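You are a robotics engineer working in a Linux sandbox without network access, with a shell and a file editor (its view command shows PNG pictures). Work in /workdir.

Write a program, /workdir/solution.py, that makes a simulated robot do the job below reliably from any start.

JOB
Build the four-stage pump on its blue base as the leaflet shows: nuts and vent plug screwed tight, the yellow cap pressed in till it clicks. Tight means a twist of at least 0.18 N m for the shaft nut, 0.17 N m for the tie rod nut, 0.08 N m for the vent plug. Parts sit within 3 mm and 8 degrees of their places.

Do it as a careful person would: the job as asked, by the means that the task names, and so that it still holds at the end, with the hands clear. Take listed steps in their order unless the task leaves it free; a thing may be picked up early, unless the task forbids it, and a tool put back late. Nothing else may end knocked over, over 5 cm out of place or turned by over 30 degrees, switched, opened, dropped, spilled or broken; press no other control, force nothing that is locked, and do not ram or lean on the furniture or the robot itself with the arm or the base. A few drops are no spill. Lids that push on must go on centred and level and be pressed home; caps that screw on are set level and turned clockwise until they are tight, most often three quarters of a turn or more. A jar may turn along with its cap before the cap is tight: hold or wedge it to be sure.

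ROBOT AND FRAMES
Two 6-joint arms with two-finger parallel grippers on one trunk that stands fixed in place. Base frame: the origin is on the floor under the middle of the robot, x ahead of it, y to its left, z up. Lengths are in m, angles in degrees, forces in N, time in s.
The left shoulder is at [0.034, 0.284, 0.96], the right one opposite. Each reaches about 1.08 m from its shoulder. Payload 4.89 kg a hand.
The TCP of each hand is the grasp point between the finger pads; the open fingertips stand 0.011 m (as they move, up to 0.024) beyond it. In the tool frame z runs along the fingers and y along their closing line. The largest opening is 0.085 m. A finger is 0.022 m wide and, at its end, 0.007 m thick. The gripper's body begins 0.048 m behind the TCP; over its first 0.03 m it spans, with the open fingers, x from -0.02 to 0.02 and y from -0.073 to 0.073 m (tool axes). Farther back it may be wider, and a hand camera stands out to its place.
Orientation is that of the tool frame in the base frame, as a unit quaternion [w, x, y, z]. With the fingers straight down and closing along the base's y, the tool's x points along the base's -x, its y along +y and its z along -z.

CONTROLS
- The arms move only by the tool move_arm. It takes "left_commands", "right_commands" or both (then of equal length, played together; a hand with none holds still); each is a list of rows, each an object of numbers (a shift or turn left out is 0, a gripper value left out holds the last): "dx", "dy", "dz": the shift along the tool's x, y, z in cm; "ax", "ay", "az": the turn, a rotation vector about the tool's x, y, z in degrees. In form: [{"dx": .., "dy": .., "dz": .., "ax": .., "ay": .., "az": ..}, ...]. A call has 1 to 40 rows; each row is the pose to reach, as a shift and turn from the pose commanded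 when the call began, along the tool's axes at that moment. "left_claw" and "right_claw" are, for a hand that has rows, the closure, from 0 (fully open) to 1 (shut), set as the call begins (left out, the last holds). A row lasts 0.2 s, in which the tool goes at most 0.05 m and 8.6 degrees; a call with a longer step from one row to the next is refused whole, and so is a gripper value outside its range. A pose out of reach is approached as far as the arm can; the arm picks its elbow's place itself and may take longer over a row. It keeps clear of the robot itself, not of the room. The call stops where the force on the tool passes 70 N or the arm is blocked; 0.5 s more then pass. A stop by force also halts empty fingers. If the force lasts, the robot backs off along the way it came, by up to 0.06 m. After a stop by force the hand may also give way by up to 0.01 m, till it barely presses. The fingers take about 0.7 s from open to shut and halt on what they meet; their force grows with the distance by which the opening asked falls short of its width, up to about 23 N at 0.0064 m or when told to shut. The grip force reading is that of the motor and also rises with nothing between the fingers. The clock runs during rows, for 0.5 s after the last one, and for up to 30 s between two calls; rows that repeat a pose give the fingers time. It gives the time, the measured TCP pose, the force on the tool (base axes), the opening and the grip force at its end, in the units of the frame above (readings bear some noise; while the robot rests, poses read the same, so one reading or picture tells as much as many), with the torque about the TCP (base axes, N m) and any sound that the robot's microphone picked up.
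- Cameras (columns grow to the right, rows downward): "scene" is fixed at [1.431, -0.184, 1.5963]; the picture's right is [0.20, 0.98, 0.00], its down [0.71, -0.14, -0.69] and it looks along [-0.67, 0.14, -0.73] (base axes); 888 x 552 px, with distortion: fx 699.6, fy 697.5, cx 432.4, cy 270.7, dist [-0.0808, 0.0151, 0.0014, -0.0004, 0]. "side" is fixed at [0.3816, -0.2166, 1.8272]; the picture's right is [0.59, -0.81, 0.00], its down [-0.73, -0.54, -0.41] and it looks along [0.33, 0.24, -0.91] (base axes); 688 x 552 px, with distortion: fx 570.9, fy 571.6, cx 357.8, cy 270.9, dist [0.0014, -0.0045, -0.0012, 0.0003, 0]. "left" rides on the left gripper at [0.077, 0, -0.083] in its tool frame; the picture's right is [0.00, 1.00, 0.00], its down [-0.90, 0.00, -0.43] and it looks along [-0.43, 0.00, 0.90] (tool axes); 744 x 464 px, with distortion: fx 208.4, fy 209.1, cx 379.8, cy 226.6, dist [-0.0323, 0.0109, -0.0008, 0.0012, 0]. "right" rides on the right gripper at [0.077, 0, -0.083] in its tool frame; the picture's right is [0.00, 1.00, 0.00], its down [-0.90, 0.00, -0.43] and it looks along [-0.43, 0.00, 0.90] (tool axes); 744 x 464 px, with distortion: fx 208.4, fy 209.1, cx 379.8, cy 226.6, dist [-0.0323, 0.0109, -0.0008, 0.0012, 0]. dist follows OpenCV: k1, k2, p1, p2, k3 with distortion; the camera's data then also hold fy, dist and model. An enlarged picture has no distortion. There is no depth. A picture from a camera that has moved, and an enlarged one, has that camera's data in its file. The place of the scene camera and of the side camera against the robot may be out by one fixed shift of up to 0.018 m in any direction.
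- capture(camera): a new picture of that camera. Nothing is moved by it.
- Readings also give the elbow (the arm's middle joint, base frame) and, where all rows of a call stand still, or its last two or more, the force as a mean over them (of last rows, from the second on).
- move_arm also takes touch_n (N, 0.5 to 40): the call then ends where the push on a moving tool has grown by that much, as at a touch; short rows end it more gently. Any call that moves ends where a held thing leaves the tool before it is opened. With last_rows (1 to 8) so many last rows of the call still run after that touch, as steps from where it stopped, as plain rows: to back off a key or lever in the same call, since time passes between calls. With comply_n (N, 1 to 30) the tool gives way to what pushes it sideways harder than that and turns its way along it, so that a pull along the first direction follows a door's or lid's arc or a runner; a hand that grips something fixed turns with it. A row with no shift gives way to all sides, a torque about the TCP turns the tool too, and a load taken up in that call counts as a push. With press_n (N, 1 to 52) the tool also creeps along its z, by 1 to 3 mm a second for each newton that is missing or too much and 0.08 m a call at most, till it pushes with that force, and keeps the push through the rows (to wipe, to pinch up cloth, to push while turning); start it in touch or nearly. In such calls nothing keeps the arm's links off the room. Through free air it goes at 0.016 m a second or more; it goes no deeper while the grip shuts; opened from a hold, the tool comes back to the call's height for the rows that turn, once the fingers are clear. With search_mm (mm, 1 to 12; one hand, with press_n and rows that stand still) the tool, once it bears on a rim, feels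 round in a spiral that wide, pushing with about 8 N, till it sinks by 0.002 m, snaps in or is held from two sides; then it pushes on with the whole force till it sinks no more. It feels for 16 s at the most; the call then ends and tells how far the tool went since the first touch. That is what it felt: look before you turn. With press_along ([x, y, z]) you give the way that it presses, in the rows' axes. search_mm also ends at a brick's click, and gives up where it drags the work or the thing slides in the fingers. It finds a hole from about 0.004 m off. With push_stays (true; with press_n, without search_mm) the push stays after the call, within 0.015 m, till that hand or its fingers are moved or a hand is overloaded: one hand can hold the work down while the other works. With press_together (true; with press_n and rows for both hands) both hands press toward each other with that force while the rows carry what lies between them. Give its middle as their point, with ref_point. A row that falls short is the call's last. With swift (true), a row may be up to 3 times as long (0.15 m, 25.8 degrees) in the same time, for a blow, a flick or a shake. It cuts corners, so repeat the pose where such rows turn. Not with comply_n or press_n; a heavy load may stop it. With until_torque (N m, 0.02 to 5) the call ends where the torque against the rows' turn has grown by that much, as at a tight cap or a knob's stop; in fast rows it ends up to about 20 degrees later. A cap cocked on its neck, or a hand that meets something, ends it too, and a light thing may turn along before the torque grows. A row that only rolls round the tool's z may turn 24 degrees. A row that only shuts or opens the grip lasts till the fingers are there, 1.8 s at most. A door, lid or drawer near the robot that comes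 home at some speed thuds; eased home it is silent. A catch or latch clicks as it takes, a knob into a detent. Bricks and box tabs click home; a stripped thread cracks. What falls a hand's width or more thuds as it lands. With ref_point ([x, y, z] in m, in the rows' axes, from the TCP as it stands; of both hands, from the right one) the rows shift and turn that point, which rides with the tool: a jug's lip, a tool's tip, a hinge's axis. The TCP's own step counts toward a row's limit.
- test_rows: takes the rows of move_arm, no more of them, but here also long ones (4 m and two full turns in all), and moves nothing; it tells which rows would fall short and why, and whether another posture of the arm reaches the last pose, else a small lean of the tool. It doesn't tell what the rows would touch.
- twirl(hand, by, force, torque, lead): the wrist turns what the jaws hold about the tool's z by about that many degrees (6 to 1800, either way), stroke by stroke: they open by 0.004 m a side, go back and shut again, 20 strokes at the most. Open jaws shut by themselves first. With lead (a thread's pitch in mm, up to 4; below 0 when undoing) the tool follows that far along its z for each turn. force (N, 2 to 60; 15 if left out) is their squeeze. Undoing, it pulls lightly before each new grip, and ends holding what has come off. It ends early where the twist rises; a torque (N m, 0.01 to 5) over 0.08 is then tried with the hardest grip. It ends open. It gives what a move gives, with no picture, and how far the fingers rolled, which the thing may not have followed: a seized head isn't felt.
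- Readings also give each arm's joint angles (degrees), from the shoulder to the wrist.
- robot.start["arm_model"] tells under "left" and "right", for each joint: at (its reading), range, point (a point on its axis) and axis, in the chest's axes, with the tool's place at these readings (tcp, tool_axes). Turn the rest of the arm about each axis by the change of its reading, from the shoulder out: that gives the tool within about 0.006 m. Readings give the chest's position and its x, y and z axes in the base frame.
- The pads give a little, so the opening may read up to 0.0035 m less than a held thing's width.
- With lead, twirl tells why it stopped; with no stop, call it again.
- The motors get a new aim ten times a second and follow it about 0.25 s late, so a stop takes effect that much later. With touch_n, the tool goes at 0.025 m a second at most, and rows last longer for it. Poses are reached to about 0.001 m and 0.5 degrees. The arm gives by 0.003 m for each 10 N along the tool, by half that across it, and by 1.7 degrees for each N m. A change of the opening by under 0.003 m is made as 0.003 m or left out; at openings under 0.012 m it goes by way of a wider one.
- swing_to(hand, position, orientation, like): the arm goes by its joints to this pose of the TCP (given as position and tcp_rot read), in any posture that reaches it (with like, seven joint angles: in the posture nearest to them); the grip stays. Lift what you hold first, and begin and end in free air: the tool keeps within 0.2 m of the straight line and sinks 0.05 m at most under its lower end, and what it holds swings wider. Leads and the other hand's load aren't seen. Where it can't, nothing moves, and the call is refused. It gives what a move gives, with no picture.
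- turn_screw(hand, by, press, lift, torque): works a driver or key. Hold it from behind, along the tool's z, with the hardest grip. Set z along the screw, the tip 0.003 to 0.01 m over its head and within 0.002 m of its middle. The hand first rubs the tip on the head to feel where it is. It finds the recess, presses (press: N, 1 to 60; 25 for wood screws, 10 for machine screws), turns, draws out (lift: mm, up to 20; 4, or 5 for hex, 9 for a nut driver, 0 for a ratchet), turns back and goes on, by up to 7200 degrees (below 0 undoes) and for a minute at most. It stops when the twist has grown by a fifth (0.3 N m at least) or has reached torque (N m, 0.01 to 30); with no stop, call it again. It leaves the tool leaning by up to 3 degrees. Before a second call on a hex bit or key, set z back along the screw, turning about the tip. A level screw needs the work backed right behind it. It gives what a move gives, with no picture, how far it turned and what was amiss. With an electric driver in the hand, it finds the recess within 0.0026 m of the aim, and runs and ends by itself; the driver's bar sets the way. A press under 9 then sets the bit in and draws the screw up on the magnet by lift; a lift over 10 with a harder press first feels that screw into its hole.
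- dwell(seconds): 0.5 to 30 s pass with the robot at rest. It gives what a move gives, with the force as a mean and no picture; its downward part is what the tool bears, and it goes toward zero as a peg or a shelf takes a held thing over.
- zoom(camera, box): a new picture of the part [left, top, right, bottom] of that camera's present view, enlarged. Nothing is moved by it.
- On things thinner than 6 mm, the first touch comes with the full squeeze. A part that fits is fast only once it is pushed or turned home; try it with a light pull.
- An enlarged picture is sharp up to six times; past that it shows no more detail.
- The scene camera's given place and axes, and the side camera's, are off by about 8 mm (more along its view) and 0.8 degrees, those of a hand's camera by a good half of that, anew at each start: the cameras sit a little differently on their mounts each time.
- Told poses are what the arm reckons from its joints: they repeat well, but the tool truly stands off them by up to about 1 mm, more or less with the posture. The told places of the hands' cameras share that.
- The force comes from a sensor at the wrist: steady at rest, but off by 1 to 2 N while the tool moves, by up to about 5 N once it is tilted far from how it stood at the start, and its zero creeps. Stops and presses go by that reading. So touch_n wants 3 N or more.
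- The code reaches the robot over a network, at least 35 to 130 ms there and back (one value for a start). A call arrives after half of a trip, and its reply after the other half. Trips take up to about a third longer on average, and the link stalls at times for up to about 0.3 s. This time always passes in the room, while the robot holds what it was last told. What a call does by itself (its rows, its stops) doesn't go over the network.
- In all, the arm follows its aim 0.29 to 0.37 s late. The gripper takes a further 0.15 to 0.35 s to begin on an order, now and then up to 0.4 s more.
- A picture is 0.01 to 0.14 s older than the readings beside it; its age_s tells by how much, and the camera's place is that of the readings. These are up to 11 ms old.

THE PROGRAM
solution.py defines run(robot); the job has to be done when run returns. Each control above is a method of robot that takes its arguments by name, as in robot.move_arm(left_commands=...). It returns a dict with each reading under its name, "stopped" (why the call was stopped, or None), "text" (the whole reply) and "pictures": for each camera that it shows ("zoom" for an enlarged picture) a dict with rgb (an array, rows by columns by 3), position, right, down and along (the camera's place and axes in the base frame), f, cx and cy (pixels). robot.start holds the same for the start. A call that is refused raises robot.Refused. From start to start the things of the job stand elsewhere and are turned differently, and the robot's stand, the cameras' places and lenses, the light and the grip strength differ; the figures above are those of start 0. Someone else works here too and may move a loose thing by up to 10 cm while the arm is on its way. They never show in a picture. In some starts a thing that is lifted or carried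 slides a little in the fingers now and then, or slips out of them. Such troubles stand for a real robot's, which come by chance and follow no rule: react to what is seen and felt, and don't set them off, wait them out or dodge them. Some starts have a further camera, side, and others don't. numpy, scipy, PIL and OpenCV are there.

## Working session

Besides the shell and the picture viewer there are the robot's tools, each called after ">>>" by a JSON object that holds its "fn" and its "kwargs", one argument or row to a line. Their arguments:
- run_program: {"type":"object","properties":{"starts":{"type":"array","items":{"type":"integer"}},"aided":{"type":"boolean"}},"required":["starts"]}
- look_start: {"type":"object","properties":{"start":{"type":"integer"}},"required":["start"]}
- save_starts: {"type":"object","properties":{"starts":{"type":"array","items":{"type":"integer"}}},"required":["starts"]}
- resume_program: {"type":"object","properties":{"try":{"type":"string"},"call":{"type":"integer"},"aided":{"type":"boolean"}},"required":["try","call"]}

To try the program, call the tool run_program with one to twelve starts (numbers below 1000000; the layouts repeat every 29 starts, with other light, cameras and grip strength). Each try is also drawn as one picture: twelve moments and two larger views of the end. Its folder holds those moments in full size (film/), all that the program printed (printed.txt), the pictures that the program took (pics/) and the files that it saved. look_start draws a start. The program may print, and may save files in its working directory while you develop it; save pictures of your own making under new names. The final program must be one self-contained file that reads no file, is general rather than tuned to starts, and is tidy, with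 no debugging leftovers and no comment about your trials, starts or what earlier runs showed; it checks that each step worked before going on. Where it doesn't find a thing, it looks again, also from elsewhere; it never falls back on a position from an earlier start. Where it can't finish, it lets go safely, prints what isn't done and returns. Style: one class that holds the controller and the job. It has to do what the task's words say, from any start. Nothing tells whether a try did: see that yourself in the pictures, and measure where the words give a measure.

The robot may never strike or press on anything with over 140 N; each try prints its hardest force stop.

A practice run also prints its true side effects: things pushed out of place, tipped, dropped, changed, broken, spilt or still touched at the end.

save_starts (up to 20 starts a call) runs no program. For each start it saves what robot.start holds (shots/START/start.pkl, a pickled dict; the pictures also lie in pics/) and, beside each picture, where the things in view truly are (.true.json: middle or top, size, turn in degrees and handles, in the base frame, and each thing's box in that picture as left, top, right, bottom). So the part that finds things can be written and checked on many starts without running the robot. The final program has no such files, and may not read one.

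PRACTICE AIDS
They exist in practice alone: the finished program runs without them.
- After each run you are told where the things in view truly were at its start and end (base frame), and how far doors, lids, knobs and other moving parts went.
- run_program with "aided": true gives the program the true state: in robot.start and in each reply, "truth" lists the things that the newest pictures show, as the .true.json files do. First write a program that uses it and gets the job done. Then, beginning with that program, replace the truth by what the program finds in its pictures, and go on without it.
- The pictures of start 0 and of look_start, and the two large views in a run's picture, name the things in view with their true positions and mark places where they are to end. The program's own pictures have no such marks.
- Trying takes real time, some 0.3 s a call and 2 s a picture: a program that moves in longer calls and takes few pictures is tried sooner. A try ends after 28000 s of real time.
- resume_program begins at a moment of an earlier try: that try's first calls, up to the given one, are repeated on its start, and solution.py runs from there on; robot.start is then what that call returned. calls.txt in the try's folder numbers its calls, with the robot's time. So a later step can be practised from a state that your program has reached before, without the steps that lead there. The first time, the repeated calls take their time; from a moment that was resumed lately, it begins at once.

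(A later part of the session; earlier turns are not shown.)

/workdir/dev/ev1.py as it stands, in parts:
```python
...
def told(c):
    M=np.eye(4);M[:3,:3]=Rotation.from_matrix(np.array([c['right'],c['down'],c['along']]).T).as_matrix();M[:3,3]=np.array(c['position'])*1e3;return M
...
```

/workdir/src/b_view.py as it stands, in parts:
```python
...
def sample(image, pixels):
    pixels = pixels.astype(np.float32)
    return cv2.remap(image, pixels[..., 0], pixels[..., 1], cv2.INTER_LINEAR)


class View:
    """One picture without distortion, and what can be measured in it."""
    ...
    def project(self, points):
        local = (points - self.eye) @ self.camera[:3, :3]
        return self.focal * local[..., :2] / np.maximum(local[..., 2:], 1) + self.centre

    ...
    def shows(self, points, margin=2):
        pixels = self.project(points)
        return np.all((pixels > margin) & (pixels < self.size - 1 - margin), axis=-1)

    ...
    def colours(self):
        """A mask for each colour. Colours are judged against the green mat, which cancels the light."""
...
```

View /workdir/shots/4/pics/000_scene.png

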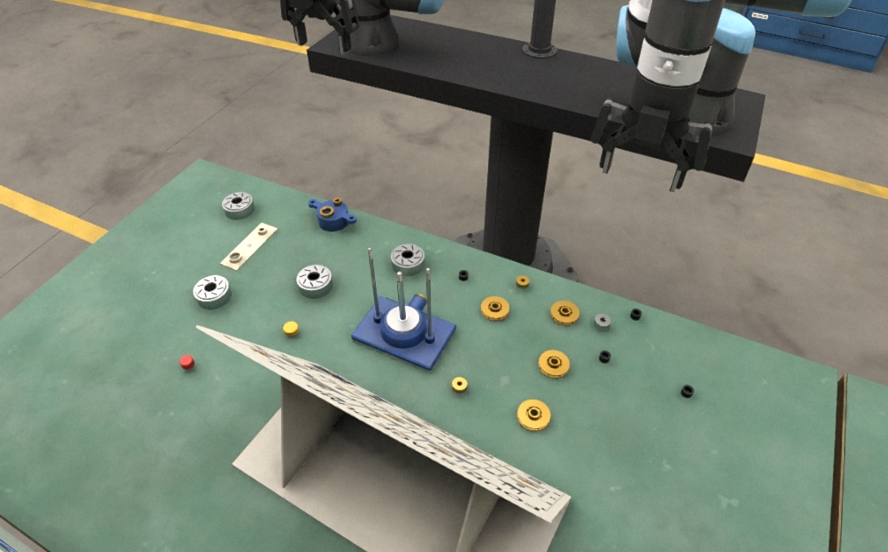

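```bash
cd /workdir && cat dev/exp2.py; python3 - <<'E'
import sys;sys.path.insert(0,'dev')
from ev1 import *
s=pickle.load(open('shots/4/start.pkl','rb'))
for c in ('scene','side'):
    p=s['pictures'][c]; print({k:v for k,v in p.items() if k!='rgb'})
print(json.load(open('shots/4/pics/000_scene.true.json'))['things'][0])
E
grep -n -B3 -A2 "left the tool" runs/006_start0/printed.txt | cut -c1-220
```

```text
import io,contextlib
def run(robot):
    log=[]
    with contextlib.redirect_stdout(io.StringIO()) as f:
      b=B(robot)
      def truth(h,name,near):
        o=b.call('capture',camera='scene'); o2=b.call('capture',camera=h)
        c=[t for t in o['truth']+o2['truth'] if t['name']==name]
        return min(c,key=lambda t:np.linalg.norm(np.array(t['centre'])-near))
      n=0
      for h,sy in (('left',.42),('right',-.42)):
        ts=[t for t in robot.start['truth'] if np.hypot(t['centre'][0]-.06,t['centre'][1]-sy)<.85 and t['centre'][1]*np.sign(sy)>(.2 if sy>0 else .12) and 'head' not in t['name']][:4]
        for t in ts:
            w=t['size'][0]; tz=.0008 if w<.05 else .008; p=np.r_[t['centre'][:2],.74]; g,R=gp(p,w,tz,0,0)
            b.go(h,g+.2*Z,R,claw=opn(w)); b.go(h,g+.02*Z); b.go(h,g,step=.02); o=b.go(h,g,claw=1,hold=2)
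            log.append(f"{t['name']} gap {o[h+'_finger_gap']} {o[h+'_gripper_force']}")
            for d in ([0,0,.04],[0,0,.19],[0,.15*np.sign(sy),.19],[0,0,.19],[0,0,.02]):
                o=b.go(h,g+d); q=b.pose(h)[0]; e=q+np.array(t['centre'])-g; u=truth(h,t['name'],e)
                off=np.round((np.array(u['centre'])-e)*1e3)
                if o['stopped'] or abs(off).max()>1 or u['tilt']: log.append(f"    t {o['t']} {d} off {off} tilt {u['tilt']} yaw {u['yaw']-t['yaw']} {o['stopped']}")
                if o['stopped']: break
            else: b.go(h,g-.002*Z,touch_n=3,step=.003)
            b.go(h,b.pose(h)[0],claw=opn(w),hold=2); b.go(h,g+.2*Z)
        b.go(h,[.6,sy,1.0])
    print('\n'.join(log))
{'position': array([1.3407, 0.4155, 1.5278]), 'right': array([-0.4547,  0.8907,  0.    ]), 'down': array([ 0.6319,  0.3226, -0.7047]), 'along': array([-0.6277, -0.3204, -0.7095]), 'f': 603.2, 'cx': 432.4, 'cy': 270.7, 'fy': 601.4, 'dist': array([-0.0808,  0.0151,  0.0014, -0.0004,  0.    ]), 'model': 'radial', 'age_s': 0.025}
{'position': array([0.4967, 0.2001, 1.8112]), 'right': array([-0.4914, -0.8709,  0.    ]), 'down': array([-0.8404,  0.4741, -0.2626]), 'along': array([ 0.2287, -0.129 , -0.9649]), 'f': 681.4, 'cx': 357.8, 'cy': 270.9, 'fy': 682.3, 'dist': array([ 0.0014, -0.0045, -0.0012,  0.0003,  0.    ]), 'model': 'radial', 'age_s': 0.029}
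{'name': 'stage impeller', 'centre': [0.788, 0.337, 0.745], 'size': [0.047, 0.047, 0.011], 'yaw': 126.0, 'tilt': 0, 'foot_top_z': [0.74, 0.751], 'box': [538, 350, 569, 379]}
3-stage chamber gap 0.0601 22.6
4-stage chamber gap 0.0601 22.7
5-    t 77.3 [0, 0, 0.19] off [   1.    1. -156.] tilt 0 yaw -9.0 None
6:    t 78.1 [0, 0, 0.02] off [   1.    1. -181.] tilt 0 yaw -10.0 stopped in row 1 (right hand): the held thing left the tool; the commanded pose is now the measured one
7-stage chamber gap 0.0601 22.3
```

```bash
cd /workdir && cat > dev/ev4.py <<'E'
from ev1 import *
from mont import mont
G=np.stack(np.meshgrid(np.arange(500,1300,4.),np.arange(-900,900,4.),[740.],indexing='ij'),-1)[:,:,0]
ims=[]
for i in (0,3,5,8,11,12,16,18):
    mat=np.zeros(G.shape[:2],bool);col=np.zeros(G.shape);n=np.zeros(G.shape[:2])
    for c in pickle.load(open(f'runs/007_start{i}/shots.pkl','rb')):
        if c['tag']!='survey':continue
        v=View(c,told(c));px=v.project(G)
        m=cv2.morphologyEx((cv2.blur(sample(v.colours['mat'],px),(3,3))>.6).astype(np.uint8),cv2.MORPH_OPEN,np.ones((3,3)))
        mat|=m>0; s=v.shows(G); col+=sample(v.image,px)*s[...,None];n+=s
    im=col/np.maximum(n,1)[...,None]; im[mat]=(0,90,0)
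    ims.append(im[::-1,::-1,::-1].astype(np.uint8))
cv2.imwrite('/tmp/m.png',cv2.resize(np.vstack([np.hstack(ims[k:k+2]) for k in range(0,8,2)]),None,fx=1.6,fy=1.6))
E
PYTHONPATH=dev python3 dev/ev4.py; cat dev/mont.py
```

```text
import cv2,sys,numpy as np
def mont(files,out,cols=2,w=888,labels=None):
    ims=[]
    for i,f in enumerate(files):
        im=cv2.imread(f) if isinstance(f,str) else f
        im=cv2.resize(im,(w,int(im.shape[0]*w/im.shape[1])),interpolation=cv2.INTER_AREA)
        t=labels[i] if labels else (f[-30:] if isinstance(f,str) else str(i))
        cv2.putText(im,t,(3,14),0,.45,(255,0,255),1)
        ims.append(im)
    h=max(i.shape[0] for i in ims)
    ims=[np.pad(i,((0,h-i.shape[0]),(0,0),(0,0))) for i in ims]
    while len(ims)%cols: ims.append(ims[0]*0)
    cv2.imwrite(out,np.vstack([np.hstack(ims[i:i+cols]) for i in range(0,len(ims),cols)]))
if __name__=='__main__':
    mont(sys.argv[4:],sys.argv[1],int(sys.argv[2]),int(sys.argv[3]))Traceback (most recent call last):
  File "/workdir/dev/ev4.py", line 1, in <module>
    from ev1 import *
  File "/workdir/dev/ev1.py", line 2, in <module>
    exec(open('src/a_head.py').read()+open('src/b_view.py').read())
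    ~~~~^^^^^^^^^^^^^^^^^^^^^^^^^^^^^^^^^^^^^^^^^^^^^^^^^^^^^^^^^^^
  File "<string>", line 11, in <module>
ModuleNotFoundError: No module named 'cv2'
```

View /tmp/m.png

```text
The path /tmp/m.png does not exist. Please provide a valid path.
```

```bash
cd /workdir && echo $PYTHONPATH; python3 dev/ev4.py
```

```text
(no output)
```

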